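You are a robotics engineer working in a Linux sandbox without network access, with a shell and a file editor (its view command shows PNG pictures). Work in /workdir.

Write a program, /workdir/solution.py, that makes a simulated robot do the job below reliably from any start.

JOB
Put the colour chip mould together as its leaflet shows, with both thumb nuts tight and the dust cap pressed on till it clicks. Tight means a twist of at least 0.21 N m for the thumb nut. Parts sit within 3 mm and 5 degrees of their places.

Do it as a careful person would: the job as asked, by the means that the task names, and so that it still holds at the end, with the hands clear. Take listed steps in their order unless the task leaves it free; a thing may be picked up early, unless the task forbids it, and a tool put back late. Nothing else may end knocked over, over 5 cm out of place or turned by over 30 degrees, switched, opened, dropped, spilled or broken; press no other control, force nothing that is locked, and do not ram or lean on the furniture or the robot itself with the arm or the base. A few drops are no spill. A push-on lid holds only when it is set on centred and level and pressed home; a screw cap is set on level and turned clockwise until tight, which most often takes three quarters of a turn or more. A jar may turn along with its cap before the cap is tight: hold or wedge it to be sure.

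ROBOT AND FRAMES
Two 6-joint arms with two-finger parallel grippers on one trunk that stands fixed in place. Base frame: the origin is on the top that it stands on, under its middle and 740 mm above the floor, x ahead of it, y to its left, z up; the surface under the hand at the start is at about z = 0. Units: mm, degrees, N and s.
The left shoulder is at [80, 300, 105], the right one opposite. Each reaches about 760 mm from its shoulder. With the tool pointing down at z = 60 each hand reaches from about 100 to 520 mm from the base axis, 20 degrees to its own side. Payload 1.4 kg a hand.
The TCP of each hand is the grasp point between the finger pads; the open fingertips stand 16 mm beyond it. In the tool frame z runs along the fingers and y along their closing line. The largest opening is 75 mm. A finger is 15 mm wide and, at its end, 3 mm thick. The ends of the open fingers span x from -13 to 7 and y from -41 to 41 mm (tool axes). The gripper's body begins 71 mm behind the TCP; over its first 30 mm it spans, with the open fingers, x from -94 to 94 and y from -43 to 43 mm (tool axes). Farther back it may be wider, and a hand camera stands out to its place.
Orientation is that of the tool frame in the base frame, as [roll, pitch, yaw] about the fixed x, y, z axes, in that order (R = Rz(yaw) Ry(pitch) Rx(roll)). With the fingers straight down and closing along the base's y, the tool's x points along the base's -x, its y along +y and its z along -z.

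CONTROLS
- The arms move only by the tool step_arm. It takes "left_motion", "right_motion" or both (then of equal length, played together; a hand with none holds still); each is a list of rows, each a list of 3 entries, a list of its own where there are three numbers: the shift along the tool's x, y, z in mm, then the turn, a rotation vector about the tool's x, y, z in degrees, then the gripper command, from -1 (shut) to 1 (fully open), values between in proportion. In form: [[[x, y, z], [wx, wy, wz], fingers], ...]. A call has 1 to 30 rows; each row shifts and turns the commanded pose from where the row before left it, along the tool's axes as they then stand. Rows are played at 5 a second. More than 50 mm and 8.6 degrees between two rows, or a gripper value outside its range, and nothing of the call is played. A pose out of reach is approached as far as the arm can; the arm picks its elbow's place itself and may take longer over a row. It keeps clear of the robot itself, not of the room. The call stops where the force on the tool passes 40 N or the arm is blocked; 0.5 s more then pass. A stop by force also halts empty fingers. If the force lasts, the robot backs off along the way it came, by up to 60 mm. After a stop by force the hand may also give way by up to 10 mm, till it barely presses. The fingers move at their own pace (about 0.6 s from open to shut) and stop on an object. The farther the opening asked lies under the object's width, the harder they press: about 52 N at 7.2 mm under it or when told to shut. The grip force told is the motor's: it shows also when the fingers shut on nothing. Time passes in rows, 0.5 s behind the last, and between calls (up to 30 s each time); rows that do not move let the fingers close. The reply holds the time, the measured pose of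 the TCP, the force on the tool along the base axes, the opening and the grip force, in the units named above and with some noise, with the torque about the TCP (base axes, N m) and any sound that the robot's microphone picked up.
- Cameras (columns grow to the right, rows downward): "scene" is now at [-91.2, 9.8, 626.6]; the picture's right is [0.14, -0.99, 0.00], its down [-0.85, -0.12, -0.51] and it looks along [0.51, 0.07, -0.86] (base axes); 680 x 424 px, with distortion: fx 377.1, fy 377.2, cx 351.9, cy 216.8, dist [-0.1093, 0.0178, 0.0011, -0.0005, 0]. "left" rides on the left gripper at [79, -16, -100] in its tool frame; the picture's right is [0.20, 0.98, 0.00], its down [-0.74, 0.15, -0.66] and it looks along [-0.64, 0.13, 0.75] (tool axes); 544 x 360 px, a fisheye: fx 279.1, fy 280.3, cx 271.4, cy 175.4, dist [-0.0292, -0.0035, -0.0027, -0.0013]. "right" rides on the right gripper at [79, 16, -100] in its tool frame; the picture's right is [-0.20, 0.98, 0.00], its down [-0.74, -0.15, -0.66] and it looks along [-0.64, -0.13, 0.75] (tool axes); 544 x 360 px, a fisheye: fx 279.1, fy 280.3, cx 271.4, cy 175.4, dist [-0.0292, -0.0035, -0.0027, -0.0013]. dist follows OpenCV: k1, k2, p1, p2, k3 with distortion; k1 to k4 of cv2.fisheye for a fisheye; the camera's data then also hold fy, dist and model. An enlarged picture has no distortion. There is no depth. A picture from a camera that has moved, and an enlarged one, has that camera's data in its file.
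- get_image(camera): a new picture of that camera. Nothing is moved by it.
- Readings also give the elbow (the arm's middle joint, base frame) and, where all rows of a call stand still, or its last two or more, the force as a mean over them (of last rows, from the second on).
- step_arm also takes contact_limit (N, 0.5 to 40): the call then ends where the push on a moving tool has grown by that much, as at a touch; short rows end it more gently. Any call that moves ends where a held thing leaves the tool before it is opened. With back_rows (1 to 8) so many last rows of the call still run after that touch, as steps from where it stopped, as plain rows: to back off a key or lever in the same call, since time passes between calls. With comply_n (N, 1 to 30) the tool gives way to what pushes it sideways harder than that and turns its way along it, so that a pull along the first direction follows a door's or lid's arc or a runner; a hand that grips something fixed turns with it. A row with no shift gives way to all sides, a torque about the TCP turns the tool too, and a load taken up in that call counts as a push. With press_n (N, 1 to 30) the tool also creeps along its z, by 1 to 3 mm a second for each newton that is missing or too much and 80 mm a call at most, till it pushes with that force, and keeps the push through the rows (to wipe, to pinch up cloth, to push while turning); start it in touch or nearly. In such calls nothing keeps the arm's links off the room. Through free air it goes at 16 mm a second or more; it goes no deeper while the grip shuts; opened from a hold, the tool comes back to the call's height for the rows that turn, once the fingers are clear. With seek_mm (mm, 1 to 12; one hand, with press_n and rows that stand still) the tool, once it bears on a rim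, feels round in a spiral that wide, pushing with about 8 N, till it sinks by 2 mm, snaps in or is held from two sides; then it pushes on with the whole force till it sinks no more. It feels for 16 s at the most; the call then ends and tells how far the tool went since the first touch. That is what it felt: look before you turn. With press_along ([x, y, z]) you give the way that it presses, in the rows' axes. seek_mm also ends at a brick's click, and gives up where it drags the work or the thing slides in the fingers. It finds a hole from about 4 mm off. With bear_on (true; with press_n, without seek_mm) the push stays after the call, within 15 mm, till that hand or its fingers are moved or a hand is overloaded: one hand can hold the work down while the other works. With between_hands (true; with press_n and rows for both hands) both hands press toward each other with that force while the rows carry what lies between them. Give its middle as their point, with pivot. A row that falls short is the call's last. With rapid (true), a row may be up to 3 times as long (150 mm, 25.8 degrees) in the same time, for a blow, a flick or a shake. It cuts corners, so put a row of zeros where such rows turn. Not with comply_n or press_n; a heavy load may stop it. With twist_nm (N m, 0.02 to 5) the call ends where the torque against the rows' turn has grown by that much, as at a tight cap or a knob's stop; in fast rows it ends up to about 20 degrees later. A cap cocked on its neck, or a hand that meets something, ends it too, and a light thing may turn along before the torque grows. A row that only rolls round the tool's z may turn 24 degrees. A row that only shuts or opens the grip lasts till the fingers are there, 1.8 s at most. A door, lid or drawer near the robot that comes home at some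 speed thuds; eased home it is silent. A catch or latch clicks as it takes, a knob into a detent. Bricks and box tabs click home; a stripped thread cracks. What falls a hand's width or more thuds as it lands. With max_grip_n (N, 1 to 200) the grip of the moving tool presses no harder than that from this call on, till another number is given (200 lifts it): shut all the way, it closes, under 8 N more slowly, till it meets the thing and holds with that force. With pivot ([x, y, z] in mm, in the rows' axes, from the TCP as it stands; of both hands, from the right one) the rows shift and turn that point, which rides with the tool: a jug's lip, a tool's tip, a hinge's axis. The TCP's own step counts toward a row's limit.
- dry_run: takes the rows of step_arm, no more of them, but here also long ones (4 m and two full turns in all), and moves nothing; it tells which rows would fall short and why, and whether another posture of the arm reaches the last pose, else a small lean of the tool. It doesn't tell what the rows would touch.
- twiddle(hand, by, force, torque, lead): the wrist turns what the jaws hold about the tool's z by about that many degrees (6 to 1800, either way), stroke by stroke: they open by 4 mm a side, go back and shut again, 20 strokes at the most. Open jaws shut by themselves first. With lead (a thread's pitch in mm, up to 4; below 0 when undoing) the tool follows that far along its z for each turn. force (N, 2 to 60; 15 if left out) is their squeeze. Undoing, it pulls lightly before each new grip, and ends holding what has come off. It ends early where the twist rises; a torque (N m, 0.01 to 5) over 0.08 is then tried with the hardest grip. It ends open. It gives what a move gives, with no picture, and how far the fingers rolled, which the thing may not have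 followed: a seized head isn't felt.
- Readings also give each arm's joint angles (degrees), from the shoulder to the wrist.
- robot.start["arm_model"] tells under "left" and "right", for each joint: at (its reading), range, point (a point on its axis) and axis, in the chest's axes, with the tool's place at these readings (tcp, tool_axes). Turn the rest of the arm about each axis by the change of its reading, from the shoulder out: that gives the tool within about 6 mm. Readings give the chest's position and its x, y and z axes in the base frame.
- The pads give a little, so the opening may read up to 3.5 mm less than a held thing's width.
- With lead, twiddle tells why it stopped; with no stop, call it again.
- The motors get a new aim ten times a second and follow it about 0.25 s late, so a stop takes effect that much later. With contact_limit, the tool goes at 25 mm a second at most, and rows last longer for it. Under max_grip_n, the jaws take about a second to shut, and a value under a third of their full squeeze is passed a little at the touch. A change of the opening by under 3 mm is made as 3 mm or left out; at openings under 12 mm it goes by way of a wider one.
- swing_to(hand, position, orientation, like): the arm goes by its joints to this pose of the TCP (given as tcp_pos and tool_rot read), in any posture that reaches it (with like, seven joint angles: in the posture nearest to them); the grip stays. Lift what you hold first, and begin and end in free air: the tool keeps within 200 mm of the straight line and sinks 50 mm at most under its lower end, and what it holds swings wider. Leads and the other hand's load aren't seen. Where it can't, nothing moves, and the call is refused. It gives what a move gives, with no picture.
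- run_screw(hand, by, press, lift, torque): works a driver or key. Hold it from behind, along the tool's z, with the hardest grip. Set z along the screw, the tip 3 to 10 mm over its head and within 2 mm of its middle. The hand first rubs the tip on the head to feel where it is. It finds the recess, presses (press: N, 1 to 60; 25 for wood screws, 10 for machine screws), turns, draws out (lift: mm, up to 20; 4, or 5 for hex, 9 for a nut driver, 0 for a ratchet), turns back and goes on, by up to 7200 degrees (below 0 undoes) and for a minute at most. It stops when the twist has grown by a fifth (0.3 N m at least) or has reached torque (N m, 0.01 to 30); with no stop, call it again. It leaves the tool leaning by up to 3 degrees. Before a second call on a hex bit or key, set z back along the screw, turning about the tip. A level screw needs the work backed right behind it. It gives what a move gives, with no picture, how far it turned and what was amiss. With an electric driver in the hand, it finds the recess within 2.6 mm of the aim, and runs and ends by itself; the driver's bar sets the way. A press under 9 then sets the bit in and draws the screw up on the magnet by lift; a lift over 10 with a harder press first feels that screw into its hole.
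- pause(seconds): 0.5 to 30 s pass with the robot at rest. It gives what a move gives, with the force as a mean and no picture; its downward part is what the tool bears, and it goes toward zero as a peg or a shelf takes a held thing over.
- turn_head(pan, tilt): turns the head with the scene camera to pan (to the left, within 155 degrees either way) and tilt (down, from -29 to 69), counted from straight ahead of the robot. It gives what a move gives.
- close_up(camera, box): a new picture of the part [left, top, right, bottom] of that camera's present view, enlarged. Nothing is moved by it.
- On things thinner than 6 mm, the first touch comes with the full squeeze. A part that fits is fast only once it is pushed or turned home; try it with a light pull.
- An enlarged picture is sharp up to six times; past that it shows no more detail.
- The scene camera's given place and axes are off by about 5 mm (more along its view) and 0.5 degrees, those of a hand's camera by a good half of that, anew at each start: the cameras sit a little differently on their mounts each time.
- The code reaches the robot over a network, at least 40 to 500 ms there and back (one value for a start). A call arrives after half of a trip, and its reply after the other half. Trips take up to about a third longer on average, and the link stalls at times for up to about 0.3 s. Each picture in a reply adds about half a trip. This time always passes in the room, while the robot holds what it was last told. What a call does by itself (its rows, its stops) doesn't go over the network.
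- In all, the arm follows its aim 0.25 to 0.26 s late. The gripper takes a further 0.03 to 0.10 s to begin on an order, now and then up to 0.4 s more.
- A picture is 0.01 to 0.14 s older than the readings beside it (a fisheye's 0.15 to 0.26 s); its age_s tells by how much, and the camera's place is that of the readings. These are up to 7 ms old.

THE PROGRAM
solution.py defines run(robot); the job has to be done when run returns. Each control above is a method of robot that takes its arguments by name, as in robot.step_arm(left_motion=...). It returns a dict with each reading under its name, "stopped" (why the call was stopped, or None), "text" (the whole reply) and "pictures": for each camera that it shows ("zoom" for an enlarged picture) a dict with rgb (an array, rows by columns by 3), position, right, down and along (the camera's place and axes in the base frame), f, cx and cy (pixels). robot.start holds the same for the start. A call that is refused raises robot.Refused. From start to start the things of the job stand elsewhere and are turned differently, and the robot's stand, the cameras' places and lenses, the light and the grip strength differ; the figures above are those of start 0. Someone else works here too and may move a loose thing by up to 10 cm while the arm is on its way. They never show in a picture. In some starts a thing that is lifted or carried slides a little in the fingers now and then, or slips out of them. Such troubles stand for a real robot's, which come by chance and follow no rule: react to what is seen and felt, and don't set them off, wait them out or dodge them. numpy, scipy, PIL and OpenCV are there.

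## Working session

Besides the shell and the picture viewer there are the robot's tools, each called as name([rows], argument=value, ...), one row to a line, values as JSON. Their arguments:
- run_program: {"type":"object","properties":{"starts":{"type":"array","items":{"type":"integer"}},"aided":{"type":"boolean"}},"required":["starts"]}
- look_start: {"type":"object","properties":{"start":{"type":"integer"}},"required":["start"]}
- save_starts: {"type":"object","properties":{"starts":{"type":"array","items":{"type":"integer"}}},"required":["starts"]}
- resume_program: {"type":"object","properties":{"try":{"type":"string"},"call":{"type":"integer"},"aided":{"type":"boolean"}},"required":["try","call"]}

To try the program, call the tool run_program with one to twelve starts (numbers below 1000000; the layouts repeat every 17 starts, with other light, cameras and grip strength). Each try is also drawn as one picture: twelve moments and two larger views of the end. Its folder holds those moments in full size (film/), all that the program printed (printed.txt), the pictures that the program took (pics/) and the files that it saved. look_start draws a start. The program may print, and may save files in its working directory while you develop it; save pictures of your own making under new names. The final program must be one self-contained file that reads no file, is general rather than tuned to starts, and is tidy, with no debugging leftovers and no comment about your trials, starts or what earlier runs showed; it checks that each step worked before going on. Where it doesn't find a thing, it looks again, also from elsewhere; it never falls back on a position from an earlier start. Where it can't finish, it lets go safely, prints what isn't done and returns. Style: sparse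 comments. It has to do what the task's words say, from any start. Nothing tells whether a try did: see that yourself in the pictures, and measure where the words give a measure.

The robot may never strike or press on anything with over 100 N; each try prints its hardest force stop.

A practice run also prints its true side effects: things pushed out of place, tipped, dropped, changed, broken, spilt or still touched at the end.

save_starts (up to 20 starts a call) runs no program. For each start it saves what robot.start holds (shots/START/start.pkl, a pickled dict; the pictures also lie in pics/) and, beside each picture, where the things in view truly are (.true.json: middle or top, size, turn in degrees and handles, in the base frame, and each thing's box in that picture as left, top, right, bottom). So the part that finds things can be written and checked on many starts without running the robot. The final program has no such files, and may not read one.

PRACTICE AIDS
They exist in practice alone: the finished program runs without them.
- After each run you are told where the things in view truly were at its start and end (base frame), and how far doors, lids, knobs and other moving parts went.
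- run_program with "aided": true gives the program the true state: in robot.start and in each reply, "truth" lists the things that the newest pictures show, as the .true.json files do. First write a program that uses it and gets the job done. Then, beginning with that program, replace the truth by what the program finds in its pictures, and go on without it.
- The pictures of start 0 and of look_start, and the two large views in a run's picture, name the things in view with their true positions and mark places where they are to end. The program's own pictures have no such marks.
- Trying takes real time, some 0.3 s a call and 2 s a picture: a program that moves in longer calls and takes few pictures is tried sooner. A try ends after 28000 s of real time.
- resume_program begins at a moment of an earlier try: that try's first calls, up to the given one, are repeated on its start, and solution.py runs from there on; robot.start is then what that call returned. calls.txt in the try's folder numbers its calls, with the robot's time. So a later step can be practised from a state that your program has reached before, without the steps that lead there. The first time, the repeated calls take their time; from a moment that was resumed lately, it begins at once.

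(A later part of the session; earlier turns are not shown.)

```bash
cd /workdir && cat src/h_job.py src/h_znuts.py
```

```text
# ---------------------------------------------------------------- handling

class Seat:
    """A place for a part on what fills another seat.

    The part enters depth mm above it, from aside mm along its x, and may later go travel mm farther down.
    """

    def __init__(self, kind, under, local, depth, aside=0.0, travel=0.0):
        self.kind, self.under, self.local = kind, under, local
        self.depth, self.aside, self.travel = depth, aside, travel
        self.part = None

    @property
    def host(self):
        return self.under.part

    @property
    def T(self):
        return self.host.T @ self.local

    def nearest(self, part):
        """The pose in this seat that is nearest to the part's."""
        sunk = np.clip(-apply(inv(self.T), part.T[:3, 3])[2], 0, self.travel)
        return min(self.T @ shift(z=-sunk) @ self.kind.alike, key=lambda T: norm(twist_to(T, part.T)[3:]))

    def has(self, part, mm, degrees):
        T = self.nearest(part)
        return norm((T - part.T)[:3, 3]) < mm and self.kind.turn_between(T, part.T) < degrees


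class Hands(Lookout):
    """Takes parts and sets them into their seats."""

    def __init__(self, robot):
        super().__init__(robot)
        self.planner = Planner(self.arms, self.room)
        self.parked, self.calibrated, self.attempt = set(), set(), None

    def travel(self, arm, goal, least_lift=0):
        self.parked.discard(arm)
        for leg in self.planner.path(arm, goal, least_lift):
            arm.reach(leg, 45)

    def park(self, arm):
        if arm not in self.parked:
            aside = np.clip((self.board.T[1, 3] if self.board else 0) + 200 * arm.side, -300, 300)
            heading = spin(z=np.degrees(np.arcsin(aside / 330)))
            self.travel(arm, shift(60, 300 * arm.side) @ heading @ shift(330, 0, 190) @ spin(y=160), 8)
            self.parked.add(arm)

    def use(self, arm):
        """Parks all arms but this one."""
        for other in self.arms:
            if other is not arm:
                self.park(other)

    def peer(self, arm, point, yaw=0, lean=0, roll=0):
        """Brings the arm's camera over the point; tells whether it could."""
        heading = np.degrees(np.arctan2(*(point - arm.chain.point[0])[1::-1]))
        for outward in (0, 10, 20, 30, 40, -15, -30):
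            R = (spin(z=heading) @ spin(y=-outward) @ spin(z=yaw) @ spin(y=180 + lean) @ spin(x=roll))
            T = pose(point - apply(R, arm.seat[:3, 3] + (230 + outward) * unit(np.array([-0.42, 0, 0.9])))) @ R
            T = raised(T, max(0, 105 - apply(T, arm.shape.points)[:, 2].min()))
            if np.isfinite(self.planner.rough_costs(arm, T[None], 0)) and self.planner.clearance(arm.shape, T, 30) > 20:
                self.use(arm)
                if self.planner.allowed(arm, T):
                    self.travel(arm, T)
                    return True
        return False

    def peer_any(self, point, yaw=0, lean=0):
        """The arm whose camera has been brought over the point, if any."""
        arms = sorted(self.arms, key=lambda arm: norm(point - arm.chain.point[0]) + 150 * (arm in self.parked))
        return next((arm for arm in arms if self.peer(arm, point, yaw, lean)), None)

    def calibrate(self, arm):
        """Learns the errors of the arm and its camera from the fingers and the bolster."""
        fingers = Thing(self.belief, FINGERS, arm.T, np.zeros((6, 6)))
        fingers.put(arm.T, np.zeros((6, 6)), arm)
        seen = []
        for *attitude, opening in ((0, 0, 0, 70), (60, 15, -8, 40), (10, -22, 8, 15), (-60, 5, 8, 55)):
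            arm.grip(opening)
            if self.peer(arm, self.bolster.T[:3, 3], *attitude):
                view = arm.look(np.r_[self.outline(self.bolster), apply(arm.T, [(0, 0, -25)])])
                fingers.shape = arm.shape
                self.observe(fingers, view, 0.45)
                seen.append(self.observe(self.bolster, view))
        if seen and not any(seen):
            raise Lost(self.bolster)
        self.calibrated.add(arm)

    def rests(self, part):
        """Poses on free spots of the board in which the part may be put down to be gripped anew."""
        kind = part.kind
        faces = kind.faces[:1]
        if (part.T @ kind.alike)[:, 2, 2].max() < 0.995:
            stubby = kind.half[2] < 1.35 * kind.half[0]
            tips = ((0, 15), (0, -15), (15, 0), (-15, 0))[:stubby * (1 if kind.turned else 4)]
            faces = kind.faces + [spin(*tip) for tip in tips]
        poses = [spin(z=yaw) @ face for face in faces
                 for yaw in range(0, 1 if kind.turned and face[2, 2] ** 2 > 0.99 else 360, 30)]
        return [shift(x, y, BOARD_TOP - kind.bottom(T)) @ T for x, y in self.free_spots(part) for T in poses]

    def plan(self, part, seats, thorough=True):
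        """The next move for a part; if the robot refuses poses, one arm may be in the other's way."""
        move = self.planner.plan(part, [seat.T for seat in seats], self.rests(part))
        if self.planner.refusals and len(self.parked) < 2 and (thorough or not move):
            self.use(None)
            return self.plan(part, seats)
        return move

    def approach(self, part, seats, move):
        """Looks at the part from close by and settles on a way to grip it."""
        for yaw in (0, 60, -60, 0, 0):
            if move:
                arm = move.arm
                self.attempt = arm, part.T @ move.take
                self.use(arm)
                self.travel(arm, drawn_back(part.T @ move.take, Planner.HOVER))
                arm.grip(min(75, move.width + 25))
            elif not (arm := self.peer_any(part.T[:3, 3], yaw)):
                continue
            self.inspect(arm, part)
            move = self.plan(part, seats, thorough=False)
            if move and move.arm is arm:
                off = twist_to(arm.T, drawn_back(part.T @ move.take, Planner.HOVER))
                if norm(off[:3]) < 28 and norm(off[3:]) < 25:
                    self.attempt = arm, part.T @ move.take
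                    return move
        raise Lost(part)

    def take(self, part, move):
        arm = move.arm

        def at(height):
            return drawn_back(part.T @ move.take, height)

        arm.grip(move.opening[0])
        arm.go(at(Planner.HOVER - 10), 3)
        arm.go(at(apply(part.T, part.shape.points)[:, 2].max() - apply(at(0), PAD)[2] + 7), 1.5)
        part.loosen((1, 1, 0), (0, 0, 1))
        if not self.observe(part, arm.look(self.outline(part, 4))):
            raise Lost(part)
        arm.go(at(4), 1.0)
        arm.go(at(0), 0.8)
        arm.grip(0, part.kind.squeeze)
        if abs(arm.opening - move.width + 1.5) > 3.5:
            arm.grip(move.opening[0])
            raise Lost(part)
        held, closing = inv(arm.T) @ part.T, move.take[:3, 1]
        held = pose(held[:3, 3] * (1, 0, 1), swing(held[:3, :3] @ closing, (0, 1, 0)) @ held[:3, :3])
        part.put(arm.T @ held, spread(held, (1.2, 0.3, 1.2), (0.7, 2, 0.7)), arm)
        arm.load, arm.origin = part, arm.T
        arm.go(drawn_back(arm.T, Planner.HOVER), 3, step=12)
        self.check_load(arm, arm.look(self.outline(part, 6)))

    def check_load(self, arm, view):
        """Finds how the part now lies in the fingers."""
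        part = arm.load
        for slid in (1, 4, 10):
            self.belief.fade(part.own, 1, spread(part.local, (slid, 0.1, slid), (0.2, 2.5 * slid, 0.2)))
            if arm.opening > 3 and self.observe(part, view, 0.5):
                return
        raise Failed(f'the {part.kind.name} is not seen in the hand')

    def tool_for(self, goal, move):
        """The tool's pose that brings its load to the goal."""
        part = move.arm.load
        T = goal @ move.leave @ inv(move.take)
        if part.kind.turned:
            R = (goal @ move.leave @ part.local)[:3, :3]
            T = pose(T[:3, 3], swing(R[:, 2], T[:3, 2]) @ R)
        return T @ inv(part.local)

    def release(self, arm, opening, up=UP):
        part, arm.load, arm.lag = arm.load, None, np.zeros(3)
        part.put(part.T, spread(part.T, 2, 3))
        arm.trace([raised(arm.T, -1)])
        arm.grip(opening)
        arm.trace([pose(up * (Planner.HOVER + 5)) @ arm.T], 8)

    def lower(self, arm, T, spare):
        """Lowers the load toward the tool's pose T till it bears on something."""
        arm.go(raised(T, spare), 1.5)
        for height in np.linspace(spare, -4, int(spare / 6) + 2)[1:]:
            arm.trace([raised(T, height)], 2.5)
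            if arm.T[2, 3] - T[2, 3] > height + 5:
                break

    def put_down(self, move):
        arm = move.arm
        self.attempt = arm, move.goal @ move.leave
        self.travel(arm, raised(self.tool_for(move.goal, move), Planner.HOVER - 15))
        self.check_load(arm, arm.look(self.outline(arm.load, 6)))
        self.lower(arm, self.tool_for(move.goal, move), 5)
        self.release(arm, move.opening[1])

    def put_back(self, arm):
        """Returns the load to where it was taken; forgets it if it has left the fingers."""
        part = arm.load
        arm.grip(0)
        if arm.opening < 3:
            arm.load = None
            self.forget(part)
            return
        arm.trace([raised(arm.T, 30)], 8)
        self.travel(arm, raised(arm.origin, Planner.HOVER))
        self.lower(arm, arm.origin, 20)
        self.release(arm, arm.opening + 10)

    def sight_mould(self, view, host=None):
        """Learns from the view where the mould stands, and a host part on it."""
        for shifted in (0.5, 4, 12):
            self.bolster.loosen((shifted, shifted, 0), (0, 0, shifted / 2))
            if any([self.observe(thing, view, 0.5) for thing in self.mould()[::-1] if thing.kind in (PLATE, BOLSTER)]):
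                return host and host.kind not in (PLATE, BOLSTER) and self.observe(host, view)
        raise Lost(self.bolster)

    def stir(self, arm, T, radius, rock):
        """Circles round T to let the load find its way in, and rocks it in case it has wedged."""
        hold, kind = pose(arm.load.T[:3, 3]), arm.load.kind
        twist = 0 if kind.turned else 50 * radius / kind.radius ** 1.2
        rock *= min(1, 25 / kind.radius)
        a = np.linspace(0, 4 * np.pi, 17)
        size = np.abs(np.sin(a / 4)) ** 0.5
        arm.trace([shift(*(radius * k * np.array([np.cos(b), np.sin(b)]))) @ hold
                   @ spin(*(k * np.array([rock * np.cos(b), rock * np.sin(b), twist * np.sin(1.5 * b)])))
                   @ inv(hold) @ T for b, k in zip(a, size)])

    def height(self, arm, seat):
        return apply(inv(seat.T), arm.load.T[:3, 3])[2]

    def push_in(self, arm, seat, at):
        """Lowers the load step by step; the soft arm presses with about 0.7 N for each mm that it lags."""
        height, stuck = self.height(arm, seat), 0
        while height > (2.3 if stuck else 1.0):
            inside = height < seat.depth - 3
            if stuck > (3 if inside else 1):
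                return False
            if stuck and inside:
                self.stir(arm, at(height - 1 - 5 * stuck), 2, 2.5)
            elif stuck:
                self.stir(arm, at(height - 4.5), 3.5, 0)
            else:
                arm.trace([at(max(height - (12 if inside else 8), -5))], 3)
            height, before = self.height(arm, seat), height
            stuck = 0 if height < before - 1.5 else stuck + 1
        return True

    def insert(self, move, seat):
        arm, part, depth = move.arm, move.arm.load, seat.depth

        def at(height, aside=0.0):
            return self.tool_for(seat.T @ shift(aside, 0, height), move) @ shift(*offset)

        def sight(points):
            view = arm.look(np.r_[points, self.outline(part, 3)])
            self.check_load(arm, view)
            self.sight_mould(view, seat.host)

        top = apply(self.bolster.T, self.bolster.shape.points)[:, 2].max()
        peek, offset = shift(y=45 * arm.side * (part.kind is PLATE)), (0, 0)
        self.attempt = arm, move.goal @ move.leave
        self.travel(arm, at(max(depth + 25, top + 8 - part.kind.bottom(seat.T)), seat.aside) @ peek)
        sight(self.outline(self.bolster))
        for offset in ((0, 0), (1.6, 0), (-1.6, 0), (0, 0), (0, 1.3), (0, -1.3), (3, 0), (-3, 0)):
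            if arm.chain.slack(arm.joints(at(0))) < 1 or self.planner.clearance(arm.shape, at(0), 1, [part]) < -1:
                raise Failed(f'the {part.kind.name} has slid too far in the fingers')
            arm.go(at(depth + 7 + 4 * seat.aside, seat.aside) @ peek, 1.2, step=8)
            sight(apply(seat.T, corners(-part.kind.half - 15, part.kind.half + 15)))
            if seat.aside or part.kind is PLATE:
                arm.go(at(depth + 6, seat.aside), 1.2, 2, step=6)
            for height in (4, 2.5):
                arm.go(at(depth + height, -0.1 * seat.aside), 0.5, 2)
            if self.push_in(arm, seat, at):
                return
            arm.trace([at(depth + 8)], 5)
        raise Failed(f'the {part.kind.name} does not go in')

    def confirm(self, view, part, seat):
        """Looks whether the part sits in the seat, and notes what it finds."""
        self.sight_mould(view, seat.host)
        T = seat.nearest(part)
        part.put(T, spread(T, (0.8, 0.8, 1.5), 1.2), seat.host)
        if self.observe(part, view) and seat.has(part, 2.8, 4.5):
            T = seat.nearest(part)
            T = moved(T, twist_to(T, part.T) * (0.6, 0.6, 0, 0, 0, 0.6))
            part.put(T, spread(T, (0.4, 0.4, 0.2), (0.2, 0.2, 0.5)), seat.host)
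            seat.part = part
        else:
            part.put(part.T, spread(part.T, 3, 5))
        return seat.part

    def views_of(self, thing):
        """Yields pictures of the thing from several sides."""
        for yaw, lean in ((0, 10), (70, 0), (-70, 0)):
            if arm := self.peer_any(thing.T[:3, 3], yaw, lean):
                yield arm.look(self.outline(thing, max(0, 50 - thing.kind.radius)))

    def face_axis(self, T, span):
        """The arm that best points down the z axis of T, its pose there, and how far it can roll either way."""
        options = []
        for arm in self.arms:
            tools = np.array([T @ spin(y=180) @ spin(z=a) for a in range(0, 360, 10)])
            costs = self.planner.rough_costs(arm, tools, -100) + [self.planner.own_cost(arm, T) / 2 for T in tools]
            for i in np.argsort(np.abs(arm.joints(tools)[:, 5]))[:19]:
                for n in range(span // 50, span // 10 + 1):
                    worst = costs[np.arange(i - n, i + n + 1) % 36].max()
                    options.append((worst - 2 * n + (arm in self.parked), arm, tools[i], 10 * n))
        for cost, arm, tool, span in sorted(options, key=lambda option: option[0])[:150]:
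            rolls = [tool @ spin(z=a) for a in np.linspace(-span, span, span // 10 + 1)]
            if np.isfinite(cost):
                self.use(arm)
                if self.planner.allowed(arm, *rolls):
                    return arm, tool, span
        raise Failed('no hand reaches the mould from above')


class Nut:
    """A thumb nut on its stud, and the arm's hold on it."""
    PITCH = 1.25
    TRAVEL = 2120   # degrees from the stud's end to just short of the plate

    def __init__(self, hands, seat):
        self.hands, self.seat, self.part, self.turned = hands, seat, seat.part, 0.0
        self.arm = self.facing = self.span = None

    def tool(self, roll):
        return pose(apply(self.part.T, (0, 0, 12)), self.facing[:3, :3]) @ spin(z=roll)

    def look(self):
        """Checks that the nut has come down as far as it was turned."""
        view = self.arm.look(self.hands.outline(self.part, 40))
        self.hands.sight_mould(view)
        for doubt in (0.2, 3):
            self.part.loosen((0.2, 0.2, doubt), 0)
            if self.hands.observe(self.part, view, 0.5):
                seen = (self.seat.local - self.part.local)[2, 3] / self.PITCH * 360
                self.turned = seen if abs(seen - self.turned) > 400 else self.turned
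                return
        raise Lost(self.part)

    def work(self, tight):
        """Winds the nut down, and tightens it if asked to."""
        self.arm, self.facing, self.span = self.hands.face_axis(self.part.T @ shift(z=12), 100)
        self.arm.grip(39)
        self.hands.travel(self.arm, self.tool(-self.span) @ shift(z=-30))
        self.look()
        self.arm.go(self.tool(-self.span) @ shift(z=-14), 1.5)
        self.wind()
        if tight:
            self.tighten()
        self.arm.grip(39)
        self.arm.trace([self.arm.T @ shift(z=-35)], 10)
        self.look()
        if self.turned < self.TRAVEL - 500:
            raise Failed('a thumb nut is not down')

    @property
    def roll(self):
        return twist_to(self.facing, self.arm.T)[5]

    def swing_to(self, roll, **options):
        rolls = np.linspace(self.roll, roll, int(abs(roll - self.roll) / 7.5) + 2)[1:]
        self.arm.trace([self.tool(a) for a in rolls], **options)

    def note(self, by):
        self.turned += by
        self.part.local = shift(z=-self.PITCH * by / 360) @ self.part.local

    def seize(self, squeeze):
        arm = self.arm
        if self.roll > 5 - self.span:
            arm.grip(39)
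            self.swing_to(-self.span)
            self.look()
        arm.lag = arm.lag * (0, 0, 1)
        arm.go(self.tool(-self.span), 1.5, 3)
        arm.grip(0, squeeze)
        if abs(arm.opening - 26.5) > 2.5:
            raise Failed('a thumb nut is not in the fingers')

    def wind(self):
        for _ in range(3 * self.TRAVEL // (2 * self.span)):
            if self.turned > self.TRAVEL - 10:
                return
            self.seize(25)
            start = self.roll
            try:
                self.swing_to(min(self.span, start + max(0, self.TRAVEL - self.turned)), twist_nm=0.25)
            except Failed:
                if self.turned + self.roll - start > self.TRAVEL - 400:
                    return
            finally:
                self.note(self.roll - start)
        raise Failed('a thumb nut does not run down')

    def tighten(self):
        """Turns in small steps till the twist is well over what is asked, or nearly so and the fingers slip."""
        arm, most, beyond = self.arm, 0.0, 0.0
        for _ in range(6):
            self.seize(200)
            start = roll = self.roll
            twist = 0.0
            try:
                while roll < self.span - 12 and most < 0.42 and beyond < 40:
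                    step = np.clip((0.45 - twist) / 0.036, 3, 12)
                    roll, beyond = roll + step, beyond + step * (most > 0.33)
                    arm.trace([self.tool(roll)], still=2)
                    twist = arm.reply[arm.name + '_ft_torque'][2]
                    most = max(most, twist)
            finally:
                self.note(self.roll - start)
            if most >= 0.42 or beyond >= 40:
                return
        raise Failed('a thumb nut does not get tight')
```

```bash
cd /workdir && cat src/i_job.py z_debug.py dev.py lg.sh show.py mkstate.py
```

```text
# ---------------------------------------------------------------- the job

class Job(Hands):
    def __init__(self, robot):
        super().__init__(robot)
        ends = np.eye(4), spin(z=180)
        self.base = base = Seat(BOLSTER, None, np.eye(4), 0)
        inserts = [Seat(INSERT, base, end @ shift(28.5, 0, 1), 12, 3.5) for end in ends]
        plate = Seat(PLATE, base, shift(z=21), 32.3)
        bush = Seat(BUSH, plate, shift(z=10.2), 13.8)
        self.seats = [Seat(RUNNER, base, shift(z=1), 12), *inserts,
                      *(Seat(CORE_PIN, insert, shift(9.3, 11, 12), 14) for insert in inserts),
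                      *(Seat(GUIDE_PIN, base, end @ shift(58, -16, 9), 12) for end in ends), plate,
                      *(Seat(NUT, base, end @ shift(80, 0, 44.4), 10.9, travel=7.5) for end in ends), bush,
                      Seat(RING, bush, shift(z=2.3), 20.2), Seat(CAP, bush, shift(z=18.8), 6.2, travel=1.8)]
        self.reviewed = self.clicked = False
        self.nuts, self.turns = {}, 0

    def overview(self):
        """Parks the arms and turns the head to the board."""
        self.use(None)
        return self.head.face(self.board.T[:3, 3])

    def survey(self):
        del self.things[1:]
        self.board = self.bolster = None
        view = View(self.head.lens, self.head)
        for y in (0, 400, -400, None):
            if self.locate_board(view):
                break
            if y is None:
                raise Failed('the kit board is not in sight')
            view = self.head.face((300, y))
        view = self.overview()
        self.locate_board(view)
        self.observe(self.board, view, 0.45)
        self.observe(self.add(LEAFLET, self.board.T @ shift(182, 0, 2), (8, 25, 0), (0, 0, 3)), view, 0.45)
        self.locate_cloths(view)
        tiles = self.find_bolster()
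        self.scan(PLATE, tiles)
        self.scan_closely(PARTS[1:], tiles)
        self.base.part = self.bolster

    def find_bolster(self):
        for pan in (0, 120, -120):
            self.overview()
            self.head.face(self.board.T[:3, 3] + (0, pan, 0))
            tiles = self.tiles()
            if self.locate_bolster(tiles):
                return tiles
        raise Failed('the bolster is not in sight')

    def find(self, kind):
        """Looks with the head, then with the hands, till a loose part of this kind is known."""
        for strict in (True, False):
            if not self.loose(kind):
                self.overview()
                self.scan_closely([kind], self.tiles(), strict)
        points = apply(self.board.T, [(x, y, BOARD_TOP) for x in (130, -40, -200) for y in range(-340, 341, 170)])
        for point in sorted(points, key=lambda point: min(norm(point - arm.chain.point[0]) for arm in self.arms)):
            if not self.loose(kind) and (arm := self.peer_any(point)):
                view = arm.look(point + corners([-120, -120, 0], [120, 120, 30]))
                for strict in (True, False):
                    self.scan(kind, [view], strict, 0.6 if strict else 0.68)
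        if not self.loose(kind):
            raise Failed(f'no {kind.name} is in sight')

    def forget(self, thing):
        super().forget(thing)
        for seat in self.seats:
            if seat.part is thing:
                seat.part = None
                self.turns = 0 if seat.kind is NUT else self.turns

    def free_hands(self):
        for arm in self.arms:
            if arm.load:
                self.put_back(arm)
            elif arm not in self.parked:
                arm.grip(min(75, arm.opening + 10))
                arm.trace([drawn_back(arm.T, np.clip(130 - arm.T[2, 3], 0, 50))], 10)

    def recover(self, trouble):
        """Frees the hands after a mishap and finds what has gone astray."""
        if self.attempt:
            self.planner.spurned.append(self.attempt)
            self.attempt = None
        self.free_hands()
        if isinstance(trouble, Lost) and trouble.part is self.bolster:
            self.find_bolster()
        elif isinstance(trouble, Lost) and trouble.part in self.things:
            self.forget(trouble.part)

    def install(self, kind, seats):
        """Brings a part of this kind one move nearer to one of the seats."""
        self.find(kind)
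        for part in self.loose(kind):
            for seat in seats:
                if seat.has(part, 9, 15) and any(self.confirm(view, part, seat) for view in self.views_of(part)):
                    return
        moves = {part: self.plan(part, seats) for part in self.loose(kind)}
        part = min(moves, key=lambda part: getattr(moves[part], 'cost', np.inf))
        move = self.approach(part, seats, moves[part])
        self.take(part, move)
        if move.seat is None:
            return self.put_down(move)
        arm, seat = move.arm, seats[move.seat]
        arm.snapped = False
        self.insert(move, seat)
        self.release(arm, move.opening[1], seat.T[:3, 2])
        self.clicked = kind is CAP and arm.snapped
        self.confirm(arm.look(self.outline(part, 30)), part, seat)

    def review(self):
        """Checks that all parts set so far are still in their seats."""
        doubtful = [seat for seat in self.seats if seat.part]
        for view in self.views_of(self.bolster):
            self.sight_mould(view)
            for seat in doubtful:
                seat.part.loosen(0.3, 0.3)
            doubtful = [seat for seat in doubtful if not (self.observe(seat.part, view, 0.5) and seat.has(seat.part, 3, 5))]
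            if not doubtful:
                break
        for seat in doubtful:
            if seat.part:
                self.forget(seat.part)
        self.reviewed = True

    def screw_down(self, seats):
        """Winds both nuts nearly home before either is tightened, so that the plate stays level."""
        seat = seats[self.turns % 2]
        if seat.part not in self.nuts:
            self.nuts[seat.part] = Nut(self, seat)
        self.nuts[seat.part].work(tight=self.turns > 0)
        self.turns += 1

    def press(self, cap):
        """Presses the cap with the shut fingers, harder and harder, till it snaps on."""
        arm, facing, _ = self.face_axis(cap.T @ shift(z=24), 0)

        def at(depth):
            return pose(apply(cap.T, (0, 0, 8 - depth)), facing[:3, :3]) @ pose(-PAD)

        def look():
            view = arm.look(self.outline(cap, 45))
            self.sight_mould(view)
            cap.loosen((0.5, 0.5, 1), 0.5)
            if not self.observe(cap, view):
                raise Lost(cap)

        arm.grip(0, 200)
        self.travel(arm, at(-30))
        look()
        arm.go(at(-10), 1.5)
        arm.go(at(-2), 0.7)
        arm.snapped, rest = False, arm.reply[arm.name + '_contact_force'][2]
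        for depth in range(8, 100, 6):
            arm.trace([at(depth)], 3, still=2)
            if arm.snapped or arm.reply[arm.name + '_contact_force'][2] > min(35, rest + 31):
                break
        self.clicked = arm.snapped
        arm.trace([at(-30)], 8)
        look()

    def next_step(self):
        """What is to be done next, in the leaflet's order, and the way to do it."""
        nuts = [seat for seat in self.seats if seat.kind is NUT]
        if not self.base.part:
            return 'finding the kit', self.survey
        for arm in self.arms:
            if arm not in self.calibrated:
                return f'learning the errors of the {arm.name} arm', lambda: self.calibrate(arm)
        for seat in self.seats:
            if seat.kind is BUSH and self.turns < 4:
                return f'turning the thumb nuts, round {self.turns + 1}', lambda: self.screw_down(nuts)
            if seat.kind is PLATE and not self.reviewed:
                return 'checking the parts under the top plate', self.review
            if not seat.part:
                seats = [other for other in self.seats if other.kind is seat.kind and not other.part]
                return f'setting in the {seat.kind.name}', lambda: self.install(seat.kind, seats)
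        if not self.clicked:
            return 'pressing the dust cap on', lambda: self.press(self.seats[-1].part)

    def build(self):
        tries, trouble = Counter(), None
        while step := self.next_step():
            name, action = step
            tries[name] += 1
            if tries[name] > 20:
                raise Failed(f'{name} and all after it ({trouble})')
            try:
                if trouble:
                    trouble = self.recover(trouble)
                else:
                    action()
                    self.attempt = None
            except Exception as failure:
                trouble = failure

    def withdraw(self):
        self.free_hands()
        self.use(None)


def run(robot):
    job = Job(robot)
    try:
        job.build()
        print('The mould is together, its nuts are tight and the cap has clicked.')
    except Failed as trouble:
        print('Not done:', trouble)
    for _ in range(3):
        try:
            return job.withdraw()
        except Exception as trouble:
            print('The hands are not parked:', trouble)


# ---- dev only: logging
import time as _time, pickle as _pickle
_N=[0];_LOG=open('log.txt','w');_T0=_time.time()
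np.set_printoptions(suppress=True,linewidth=200,precision=1)
def _p(*a): print('%5.0f'%(_time.time()-_T0),*a,file=_LOG,flush=True)
def _save(view,items,label):
    im=np.clip(view.rgb,0,255).astype(np.uint8)
    for shape,T,col in items:
        rows=view.outline(shape,T)
        if len(rows):
            for u,v in view.pixels(apply(T,rows[:,:3])): im[int(round(v)),int(round(u))]=col
    im=np.ascontiguousarray(im[:,:,::-1]);_N[0]+=1
    cv2.putText(im,'%d %s'%(_N[0],label),(4,18),0,.6,(0,255,255),1);cv2.imwrite('o%03d.jpg'%_N[0],im,[1,92]);return _N[0]
def _wrap(cls,name,after=None,before=None):
    f=getattr(cls,name)
    def g(self,*a,**k):
        if before: before(self,*a,**k)
        r=f(self,*a,**k)
        if after: after(r,self,*a,**k)
        return r
    setattr(cls,name,g)
_TR=[[]]
def _tr(kind,T):
    c=[t for t in _TR[0] if 'centre' in t and kind.name in t['name']]
    if not c: return ''
    t=min(c,key=lambda t:norm(T[:3,3]-t['centre']));return 'TRUE %s t%s y%s'%(np.array(t['centre']).astype(int),t.get('tilt'),t.get('yaw'))
def _match(fit,self,thing,view):
    T=thing.T;d=twist_to(T,fit.T);R=T[:3,:3]
    n=_save(view,[(thing.shape,T,(255,0,0)),(thing.shape,fit.T,(0,255,0))],'%s %.2f'%(thing.kind.name,fit.score))
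    _p('  o%d %s score %.2f seen %.0f sur %.0f d'%(n,thing.kind.name,fit.score,fit.seen,fit.surprise),R@d[:3],R@d[3:],'at',fit.T[:3,3],_tr(thing.kind,fit.T))
_wrap(Belief,'match',_match)
_polish=polish
def polish(kind,shape,hits,view,favourite=None,fully=True):
    flips=fully
    fit=_polish(kind,shape,hits,view,favourite,flips)
    if isinstance(view.camera,Arm) and flips and (favourite is not None or fit.score>.6):
        n=_save(view,[(shape,fit.T,(0,255,0))],'polish %s %.2f'%(kind.name,fit.score))
        _p('  o%d polish %s %.2f'%(n,kind.name,fit.score),fit.T[:3,3],'axis',fit.T[:3,2]*10,_tr(kind,fit.T))
    return fit
def _plan(m,self,part,*a):
    if m is None: return _p('plan NONE',part.kind.name,part.T[:3,3],part.T[:3,2]*10)
    T=part.T@m.take;G=m.goal@m.leave
    _p('plan',part.kind.name,m.arm.name,'cost %.1f'%m.cost,'from',T[:3,3],'z',T[:3,2]*10,'to',G[:3,3],'z',G[:3,2]*10,'seat',m.seat,m.opening)
_wrap(Planner,'plan',_plan)
_wrap(Arm,'grip',lambda r,s,o,*a:_p('  grip',s.name,o,'->',s.opening,s.reply[s.name+'_grasp_force']))
def _go(r,s,T,*a,**k): _p('  go',T[:3,3],'miss',s.T[:3,3]-T[:3,3],turn_of(s.T[:3,:3]@T[:3,:3].T),'lag',s.lag)
_wrap(Arm,'go',_go)
_wrap(Hands,'height',lambda r,s,arm,seat:_p('  height %.1f'%r,'off',apply(inv(seat.T),arm.load.T[:3,3])[:2],'F',arm.reply[arm.name+'_contact_force']))
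_wrap(Hands,'stir',before=lambda s,arm,T,r,k:_p('  stir',r))
_wrap(Hands,'check_load',lambda r,s,arm,v:_p('  held',arm.load.local[:3,3],'axis',arm.load.local[:3,2]*57.3))
def _inst(r,s,view,part,seat): _p('INSTALLED' if seat.part else 'NOT SEATED',part.kind.name,twist_to(seat.T,part.T),'clock',view.camera.reply['clock'],'call',_CALLS[0])
_wrap(Hands,'confirm',_inst)
import traceback as _tb
_wrap(Job,'recover',before=lambda s,t:_p('TROUBLE',t,'call',_CALLS[0],'in',[f.name for f in _tb.extract_tb(t.__traceback__) if f.name not in('g','<lambda>','build')],*([] if isinstance(t,Failed) else ['BUG',''.join(_tb.format_exception(t))])))
_CALLS=[0]
class _Count:
    def __init__(s,r): s._r=r
    def __getattr__(s,n):
        f=getattr(s._r,n)
        if n in('start','Refused'): return f
        def g(*a,**k):
            _CALLS[0]+=1;r=f(*a,**k)
            if r.get('pictures'): _TR[0]=r.get('truth') or []
            return r
        return g
_run=run
_STATE=None
class _P(_pickle.Pickler):
    def persistent_id(s,o):
        if isinstance(o,_Count): return 'robot'
        if isinstance(o,(type,Kind)):
            return next((k for k,v in globals().items() if v is o and k[0]!='_'),None)
        if isinstance(o,Shape):
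            return next((k+'.shape' for k,v in globals().items() if isinstance(v,Kind) and v.shape is o),None)
def _dump(job,tag):
    job.calls=_CALLS[0]
    for c in (job.head,*job.arms):
        c.lens=dict(c.lens);c.lens['rgb']=np.zeros(c.lens['rgb'].shape,np.uint8)
    for a in job.arms: a.reply={k:v for k,v in a.reply.items() if k not in('pictures','truth')}
    with open('state_%d.pkl'%_CALLS[0],'wb') as f: _P(f).dump(job)
    _p('STATE',tag,_CALLS[0])
def run(robot):
    robot=_Count(robot)
    if _STATE is None: return _run(robot)
    import io,zlib,base64
    class U(_pickle.Unpickler):
        def persistent_load(s,k): return robot if k=='robot' else eval(k)
    job=U(io.BytesIO(zlib.decompress(base64.b64decode(_STATE)))).load();_CALLS[0]=job.calls
    try: _resumed(job)
    except Failed as t: print('Not done:',t)
def _resumed(job): job.build();job.withdraw()
_LAST=[None]
def _step(r,s):
    key=(r and r[0],sum(bool(x.part) for x in s.seats))
    if key!=_LAST[0] and s.base.part and not any(a.load for a in s.arms): _LAST[0]=key;_dump(s,r and r[0])
_wrap(Job,'next_step',_step)
_wrap(Nut,'look',lambda r,s:_p('  nut turned %.0f z %.2f'%(s.turned,s.part.local[2,3])))
_wrap(Nut,'tighten',lambda r,s:_p('TIGHT',s.arm.name,s.span,'turned %.0f'%s.turned,_TW[-14:]))
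_TW=[]
_wrap(Arm,'note',lambda r,s,reply:_TW.append(reply[s.name+'_ft_torque'][2]))
_wrap(Job,'press',lambda r,s,cap:_p('PRESS',s.clicked,cap.local[:3,3]))
_wrap(Job,'review',lambda r,s:_p('REVIEW',[bool(x.part) for x in s.seats[:7]]))
_wrap(Job,'withdraw',before=lambda s:_p('END',s.next_step() and s.next_step()[0],'cpu %.0f'%_time.process_time(),'clock',s.arms[0].reply['clock'],'calls',_CALLS[0]))
_TROUBLES=[0]
def _cap(s,t):
    _TROUBLES[0]+=1
    if _TROUBLES[0]>_MAXT: _p('END too many troubles','cpu %.0f'%_time.process_time());raise SystemExit('too many troubles')
_MAXT=7
_wrap(Job,'recover',before=_cap)
def _note(r,s,reply):
    for line in reply.get('text','').split('\n'):
        if 'heard' in line: _p('  SOUND',line,reply[s.name+'_contact_force'])
    if reply.get('stopped'): _p('  STOPPED',reply['stopped'])
_wrap(Arm,'note',_note)
_wrap(Hands,'calibrate',lambda r,s,arm:_p('CAL',arm.name,s.belief.x[arm.lens_slots]))
def _truthcheck(r,s):
    th=[t for t in s.robot.get_image(camera='scene').get('truth',[]) if 'centre' in t]
    tb=[t for t in th if 'bolster' in t['name']]
    out='SURVEY missing %s'%[k.name for k in PARTS if s.missing(k)]
    if tb:
        off=s.bolster.T[:3,3]-(np.array(tb[0]['centre'])-(0,0,12));out+=' off %s'%off
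        for p in s.loose(*PARTS):
            d=min([norm(p.T[:3,3]-off-t['centre']) for t in th if t['name']==p.kind.name]+[999])
            if d>15: out+=' FALSE %s %s'%(p.kind.name,p.T[:3,3])
    _p(out)
_wrap(Job,'survey',_truthcheck)
def _scanned(r,s,kind,views,*a,**k):
    if views and isinstance(views[0].camera,Head): _p('scan',kind.name,len(views),[p.T[:3,3].round().tolist() for p in s.loose(kind)])
_wrap(Lookout,'scan',_scanned)
import os
os.environ['OMP_NUM_THREADS']=os.environ['OPENBLAS_NUM_THREADS']='1'
import glob,pickle,json,sys,os
for _f in sorted(glob.glob('/workdir/src/*.py')): exec(compile(open(_f).read(),_f,'exec'),globals())
np.set_printoptions(suppress=True,linewidth=170,precision=2)
def load(f):
    p=json.load(open(f+'.json')); p['rgb']=cv2.imread(f+'.png')[:,:,::-1].copy(); return p
def draw(view,items,k=1,gain=1.0):
    im=np.clip(view.rgb*gain,0,255).astype(np.uint8)
    if k!=1: im=cv2.resize(im,None,fx=k,fy=k,interpolation=cv2.INTER_CUBIC)
    for it in items:
        shape,T=it[:2]; col=it[2] if len(it)>2 else (0,255,0)
        rows=view.outline(shape,T)
        if len(rows):
            for u,v in (view.pixels(apply(T,rows[:,:3]))+.5)*k-.5: im[int(round(v)),int(round(u))]=col
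    return im
def montage(ims,out,cols=3,labels=None,scale=1):
    h=max(i.shape[0] for i in ims);w=max(i.shape[1] for i in ims)
    W=np.zeros((h*((len(ims)+cols-1)//cols),w*min(cols,len(ims)),3),np.uint8)
    for n,i in enumerate(ims):
        i=np.ascontiguousarray(i).astype(np.uint8)
        if labels: cv2.putText(i,str(labels[n]),(4,16),0,.5/min(scale,1)**.5,(255,255,0),1)
        W[(n//cols)*h:(n//cols)*h+i.shape[0],(n%cols)*w:(n%cols)*w+i.shape[1]]=i
    if scale!=1: W=cv2.resize(W,None,fx=scale,fy=scale,interpolation=cv2.INTER_AREA)
    cv2.imwrite(out,W[:,:,::-1])
def rpose(r,h): return pose(r[h+'_tcp_pos'],Rotation.from_euler('xyz',r[h+'_tool_rot'],degrees=True).as_matrix())
class Fixed:
    def __init__(s,T): s.T=T;s.belief=Belief();s.lens_slots=[]
    def eye(s,x,lens): return s.T
def view_of(pic,eye=None): return View(pic,Fixed(camera_pose(pic) if eye is None else eye))
class FakeRobot:
    def __init__(s,n): s.start=pickle.load(open('/workdir/shots/%d/start.pkl'%n,'rb'))
KINDS={k.name:k for k in(RUNNER,INSERT,CORE_PIN,GUIDE_PIN,PLATE,NUT,BUSH,RING,CAP)}
def survey_log(n):
    return pickle.load(open(glob.glob('/workdir/runs/00[678]_start%d/log.pkl'%n)[0],'rb'))
def truth_of(n):
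    D=survey_log(n); out=[]
    for th in [D['start']['truth']]+[e['r'].get('truth',[]) for e in D['log'] if 'r' in e]:
        for t in th:
            if 'centre' in t and not any(o['name']==t['name'] and norm(np.subtract(o['centre'],t['centre']))<4 for o in out): out.append(t)
    return out
def truth_job(n):
    J=Job(FakeRobot(n)); th=truth_of(n)
    by=[t for t in th if t['name']=='top plate'][0]['centre'][1]+20
    J.board=J.add(BOARD,shift(315,by),0,0);J.add(LEAFLET,shift(497,by,2),0,0)
    for t in th:
        if 'yaw' not in t: continue
        T=pose(t['centre'],turn([0,0,t['yaw']]))
        if t['name']=='mould bolster': J.bolster=J.add(BOLSTER,raised(T,-12),1,1)
        elif t['name'] in KINDS: J.add(KINDS[t['name']],T@spin(y=t['tilt'] if KINDS[t['name']].turned else 0),3,5)
    return J
def loadstate(run,n):
    class U(pickle.Unpickler):
        def persistent_load(s,k): return None if k=='robot' else eval(k)
    return U(open(glob.glob('/workdir/runs/%s*/state_%s.pkl'%(run,n))[-1],'rb')).load()
import re
def pic_of(run,n):
    d=sorted(glob.glob('/workdir/runs/%s*'%run))[-1];c=d+'/thumbs.pkl'
    th=lambda f:cv2.resize(cv2.imread(f),(40,40),interpolation=cv2.INTER_AREA)[3:].astype(np.int16)
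    if not os.path.exists(c): pickle.dump({f[:-4]:th(f) for f in glob.glob(d+'/pics/*zoom.png')},open(c,'wb'))
    T=pickle.load(open(c,'rb'));o=th(d+'/o%03d.jpg'%n)
    return min(T,key=lambda f:np.abs(T[f]-o).mean())
def state_before(run,n):
    d=sorted(glob.glob('/workdir/runs/%s*'%run))[-1];s=None
    for l in open(d+'/log.txt'):
        if 'STATE' in l: s=l.split()[-1]
        if ' o%d '%n in l: break
    return loadstate(run,s or min(int(re.findall(r'state_(\d+)',f)[0]) for f in glob.glob(d+'/state_*')))
def replay(run,n,J=None):
    J=J or state_before(run,n);pic=load(pic_of(run,n))
    if pic['rgb'].shape[0]!=pic['rgb'].shape[1]: return J,View(pic,J.head)
    C=camera_pose(pic)
    def fitness(arm):
        T=C@inv(arm.seat);q=arm.chain.joints(T);return norm(twist_to(arm.chain.tool(q),T))+1e3*(arm.chain.slack(q)<-5)
    arm=min(J.arms,key=fitness);arm.stand(C@inv(arm.seat));return J,View(pic,arm)
def fresh(J):
    J.things[0].shape=STAND.shape;J.planner.spurned=[];J.attempt=None;J.use=lambda a:None
    return J
_ASK=[0]
def _can(s,legs,*poses):
    _ASK[0]+=1;return True
def offline(): Arm.can=_can
def route(J,p,seats=None):
    import time
    seats=seats or [s for s in J.seats if s.kind is p.kind and not s.part]
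    t=time.time();_ASK[0]=0;m=J.plan(p,seats)
    print(p.kind.name,p.T[:3,3],p.T[:3,2],'%.1fs'%(time.time()-t),'asked',_ASK[0])
    if m:
        T=p.T@m.take;G=m.goal@m.leave
        print('   ',m.arm.name,'cost %.1f own %.1f'%(m.cost,J.planner.own_cost(m.arm,T)),T[:3,3].round(),'z',T[:3,2],'x',T[:3,0],m.arm.joints(T).round(),'->',G[:3,3].round(),G[:3,2],m.goal[:3,2],m.seat,m.opening)
    return m
#!/bin/bash
# key lines of a run log
for d in "$@"; do for f in runs/$d*/log.txt; do echo "== $f"; grep -E "SURVEY|REVIEW|TROUBLE|INSTALLED|NOT SEATED|STOPPED|SOUND|stir|TIGHT|PRESS|END" $f | cut -c1-${W:-150}; done; done
import sys,glob
from dev import *
d=sorted(glob.glob('runs/%s*'%sys.argv[1]))[-1]
ims=[cv2.imread('%s/o%03d.jpg'%(d,int(n)))[:,:,::-1] for n in sys.argv[2:]]
n=len(ims);cols=min(n,4 if n>6 or n==4 else 3)
montage(ims,'v/a.png',cols,scale=min(1,1700/(cols*max(i.shape[1] for i in ims))))
import sys,glob,zlib,base64
f=glob.glob('runs/%s*/state_%s.pkl'%(sys.argv[1],sys.argv[2]))[-1]
open('z_state.py','w').write('\n_STATE=%r\n'%base64.b64encode(zlib.compress(open(f,'rb').read(),9)));print(f)
```

```bash
cd /workdir && ls -d runs/030* && cat ed.py && W=175 ./lg.sh 030_start71 030_start74 030_start78 030_start80
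```

```text
runs/030_start69
runs/030_start70
runs/030_start71
runs/030_start74
runs/030_start75
runs/030_start77
runs/030_start78
runs/030_start80
def sub(f,a,b):
    f='src/'+f if not f.startswith('z_') else f
    s=open(f).read(); assert s.count(a)==1,(f,a[:80],s.count(a)); open(f,'w').write(s.replace(a,b))
def between(f,a,b,new):
    f='src/'+f if not f.startswith('z_') else f
    s=open(f).read(); assert s.count(a)==1,(f,a,s.count(a)); i=s.index(a); j=s.index(b,i+1) if b else len(s); open(f,'w').write(s[:i]+new+s[j:])
== runs/030_start71/log.txt
  514 SURVEY missing [] off [12.4  6.9 -0.2]
  657   STOPPED stopped in row 15 (left hand): the held thing left the tool; the commanded pose is now the measured one
  657 TROUBLE the left arm was stopped: stopped in row 15 (left hand): the held thing left the tool; the commanded pose is now the measured one call 110 in ['install', 'insert
  894   stir 3.5
  908 INSTALLED runner block [-0.  -0.1 -0.  -0.  -0.  -0.2] clock 322.0 call 220
  965   STOPPED stopped in row 30 (left hand): the held thing left the tool; the commanded pose is now the measured one
  965 TROUBLE the left arm was stopped: stopped in row 30 (left hand): the held thing left the tool; the commanded pose is now the measured one call 246 in ['install', 'put_do
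 1174 INSTALLED cavity insert [-0.2 -0.3  0.  -0.   0.   0. ] clock 514.5 call 337
 1336   stir 2
 1347   stir 2
 1357   stir 2
 1399   stir 2
 1410   stir 2
 1422   stir 2
 1443 INSTALLED cavity insert [-0.   0.1  0.   0.  -0.  -0.3] clock 690.6 call 453
 1500   stir 3.5
 1526   stir 3.5
 1560 INSTALLED core pin [  -0.1   -0.1   -0.    -0.    -0.  -105. ] clock 767.3 call 506
 2001 INSTALLED core pin [  0.    0.1   0.   -0.    0.  105. ] clock 1017.8 call 627
 2081 INSTALLED guide pin [  -0.1   -0.5    0.    -0.    -0.  -165. ] clock 1071.8 call 663
 2186 INSTALLED guide pin [  0.3   0.8  -0.    0.    0.  105. ] clock 1136.8 call 703
 2211 REVIEW [True, True, True, True, True, True, True]
 2308 TROUBLE the bolster is not where it was call 756 in ['install', 'confirm', 'sight_mould']
 2563   stir 3.5
 2579   stir 3.5
 2609 TROUBLE the left arm does not get to its goal call 829 in ['install', 'insert', 'go', 'reach']
 2642   STOPPED stopped in row 2 (left hand): the force on the tool passed its limit at 43 N (the readings are from after the stop); the commanded pose is now the measured one
 2642 TROUBLE the left arm was stopped: stopped in row 2 (left hand): the force on the tool passed its limit at 43 N (the readings are from after the stop); the commanded pose
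 2672   STOPPED stopped in row 3 (left hand): the force on the tool passed its limit at 41 N (the readings are from after the stop); the commanded pose is now the measured one
 2672 TROUBLE the left arm was stopped: stopped in row 3 (left hand): the force on the tool passed its limit at 41 N (the readings are from after the stop); the commanded pose
 2714 TROUBLE the top plate is not where it was call 871 in ['install', 'approach', 'inspect']
 2796 END too many troubles cpu 499
== runs/030_start74/log.txt
  666 SURVEY missing ['thumb nut'] off [-2.4  3.7  0. ]
  800 INSTALLED runner block [ 0.1 -0.1  0.   0.   0.  -0.1] clock 190.2 call 111
  882 INSTALLED cavity insert [ 0.2 -0.2  0.   0.  -0.   0.1] clock 247.4 call 147
  946 INSTALLED cavity insert [-0.4  0.  -0.  -0.  -0.  -0.1] clock 298.8 call 180
 1000   stir 3.5
 1016 INSTALLED core pin [  0.   0.  -0.   0.  -0. -60.] clock 353.8 call 214
 1076 INSTALLED core pin [-0.2  0.1 -0.   0.   0.   0. ] clock 408.3 call 251
 1140 INSTALLED guide pin [ 0.4 -0.2  0.   0.   0.  15. ] clock 467.0 call 287
 1202 INSTALLED guide pin [  0.3   0.1   0.   -0.    0.  -60. ] clock 522.7 call 324
 1217 REVIEW [True, True, True, True, True, True, True]
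 1276   stir 3.5
 1300 INSTALLED top plate [ 0.1  0.3 -0.  -0.  -0.   0.3] clock 598.7 call 368
 1310 TROUBLE the thumb nut is not where it was call 374 in ['install', 'approach', 'inspect']
 1373 TROUBLE the thumb nut is not where it was call 407 in ['install', 'approach', 'inspect']
 1586 INSTALLED thumb nut [  0.2  -0.2  -0.1   0.    0.  135. ] clock 785.3 call 499
 1601 TROUBLE the thumb nut is not where it was call 502 in ['install', 'approach', 'inspect']
 1769 TROUBLE the thumb nut is not where it was call 553 in ['install', 'approach']
 1912 TROUBLE the thumb nut is not where it was call 605 in ['install', 'approach']
 2069 TROUBLE the thumb nut is not where it was call 688 in ['install', 'approach', 'inspect']
 2197 TROUBLE the thumb nut is not where it was call 739 in ['install', 'approach']
 2329 END too many troubles cpu 531
== runs/030_start78/log.txt
  842 SURVEY missing ['cavity insert'] off [ 5.8 -6.3  0. ]
  958 INSTALLED runner block [ 0.  -0.3  0.  -0.   0.  -0. ] clock 221.2 call 121
 1021 INSTALLED cavity insert [-0.3  0.2  0.   0.   0.   0.1] clock 274.5 call 156
 1262 INSTALLED cavity insert [-0.1  0.1  0.  -0.   0.   0.3] clock 482.6 call 287
 1330 INSTALLED core pin [-0.2 -0.1  0.   0.  -0.  45. ] clock 535.6 call 322
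 1400 INSTALLED core pin [  -0.6    0.2    0.    -0.    -0.  -120. ] clock 589.8 call 359
 1466 INSTALLED guide pin [ 0.3  0.2 -0.   0.  -0.  15. ] clock 639.9 call 390
 1491 TROUBLE the guide pin is not where it was call 399 in ['install', 'take']
 1914 TROUBLE the guide pin is not where it was call 490 in ['install', 'approach', 'inspect']
 2062 TROUBLE the guide pin is not where it was call 531 in ['install', 'approach', 'inspect']
 2209 TROUBLE the guide pin is not where it was call 572 in ['install', 'approach', 'inspect']
 2354 TROUBLE the guide pin is not where it was call 613 in ['install', 'take']
 2643 TROUBLE the guide pin is not where it was call 693 in ['install', 'approach', 'inspect']
 2937 TROUBLE the guide pin is not where it was call 777 in ['install', 'approach', 'inspect']
 3058 END too many troubles cpu 896
== runs/030_start80/log.txt
  665 SURVEY missing [] off [9.3 3.6 0. ] FALSE guide pin [ 455.9 -163.2   36.6]
  801   stir 3.5
  827   stir 3.5
  857 INSTALLED runner block [   0.2   -0.4   -0.    -0.    -0.  -179.9] clock 260.2 call 147
  922   stir 3.5
  940 INSTALLED cavity insert [-1.2  0.2  0.   0.  -0.  -0.2] clock 327.2 call 191
 1041   STOPPED stopped in row 5 (left hand): the held thing left the tool; the commanded pose is now the measured one
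 1041 TROUBLE the left arm was stopped: stopped in row 5 (left hand): the held thing left the tool; the commanded pose is now the measured one call 243 in ['install', 'take', 
 1132 INSTALLED cavity insert [-0.3 -0.3  0.   0.  -0.  -0. ] clock 492.1 call 297
 1206 INSTALLED core pin [ -0.2   0.1  -0.   -0.   -0.  105. ] clock 553.1 call 334
 1360 TROUBLE the core pin is not where it was call 403 in ['install', 'approach', 'inspect']
 1460 TROUBLE the core pin is not where it was call 453 in ['install', 'take']
 1577 TROUBLE the core pin is not where it was call 506 in ['install', 'take']
 1724 TROUBLE the core pin is not where it was call 623 in ['install', 'approach', 'inspect']
 1860 TROUBLE the core pin is not where it was call 740 in ['install', 'approach', 'inspect']
 2019 TROUBLE the core pin is not where it was call 800 in ['install', 'approach', 'inspect']
 2157 END too many troubles cpu 420
```

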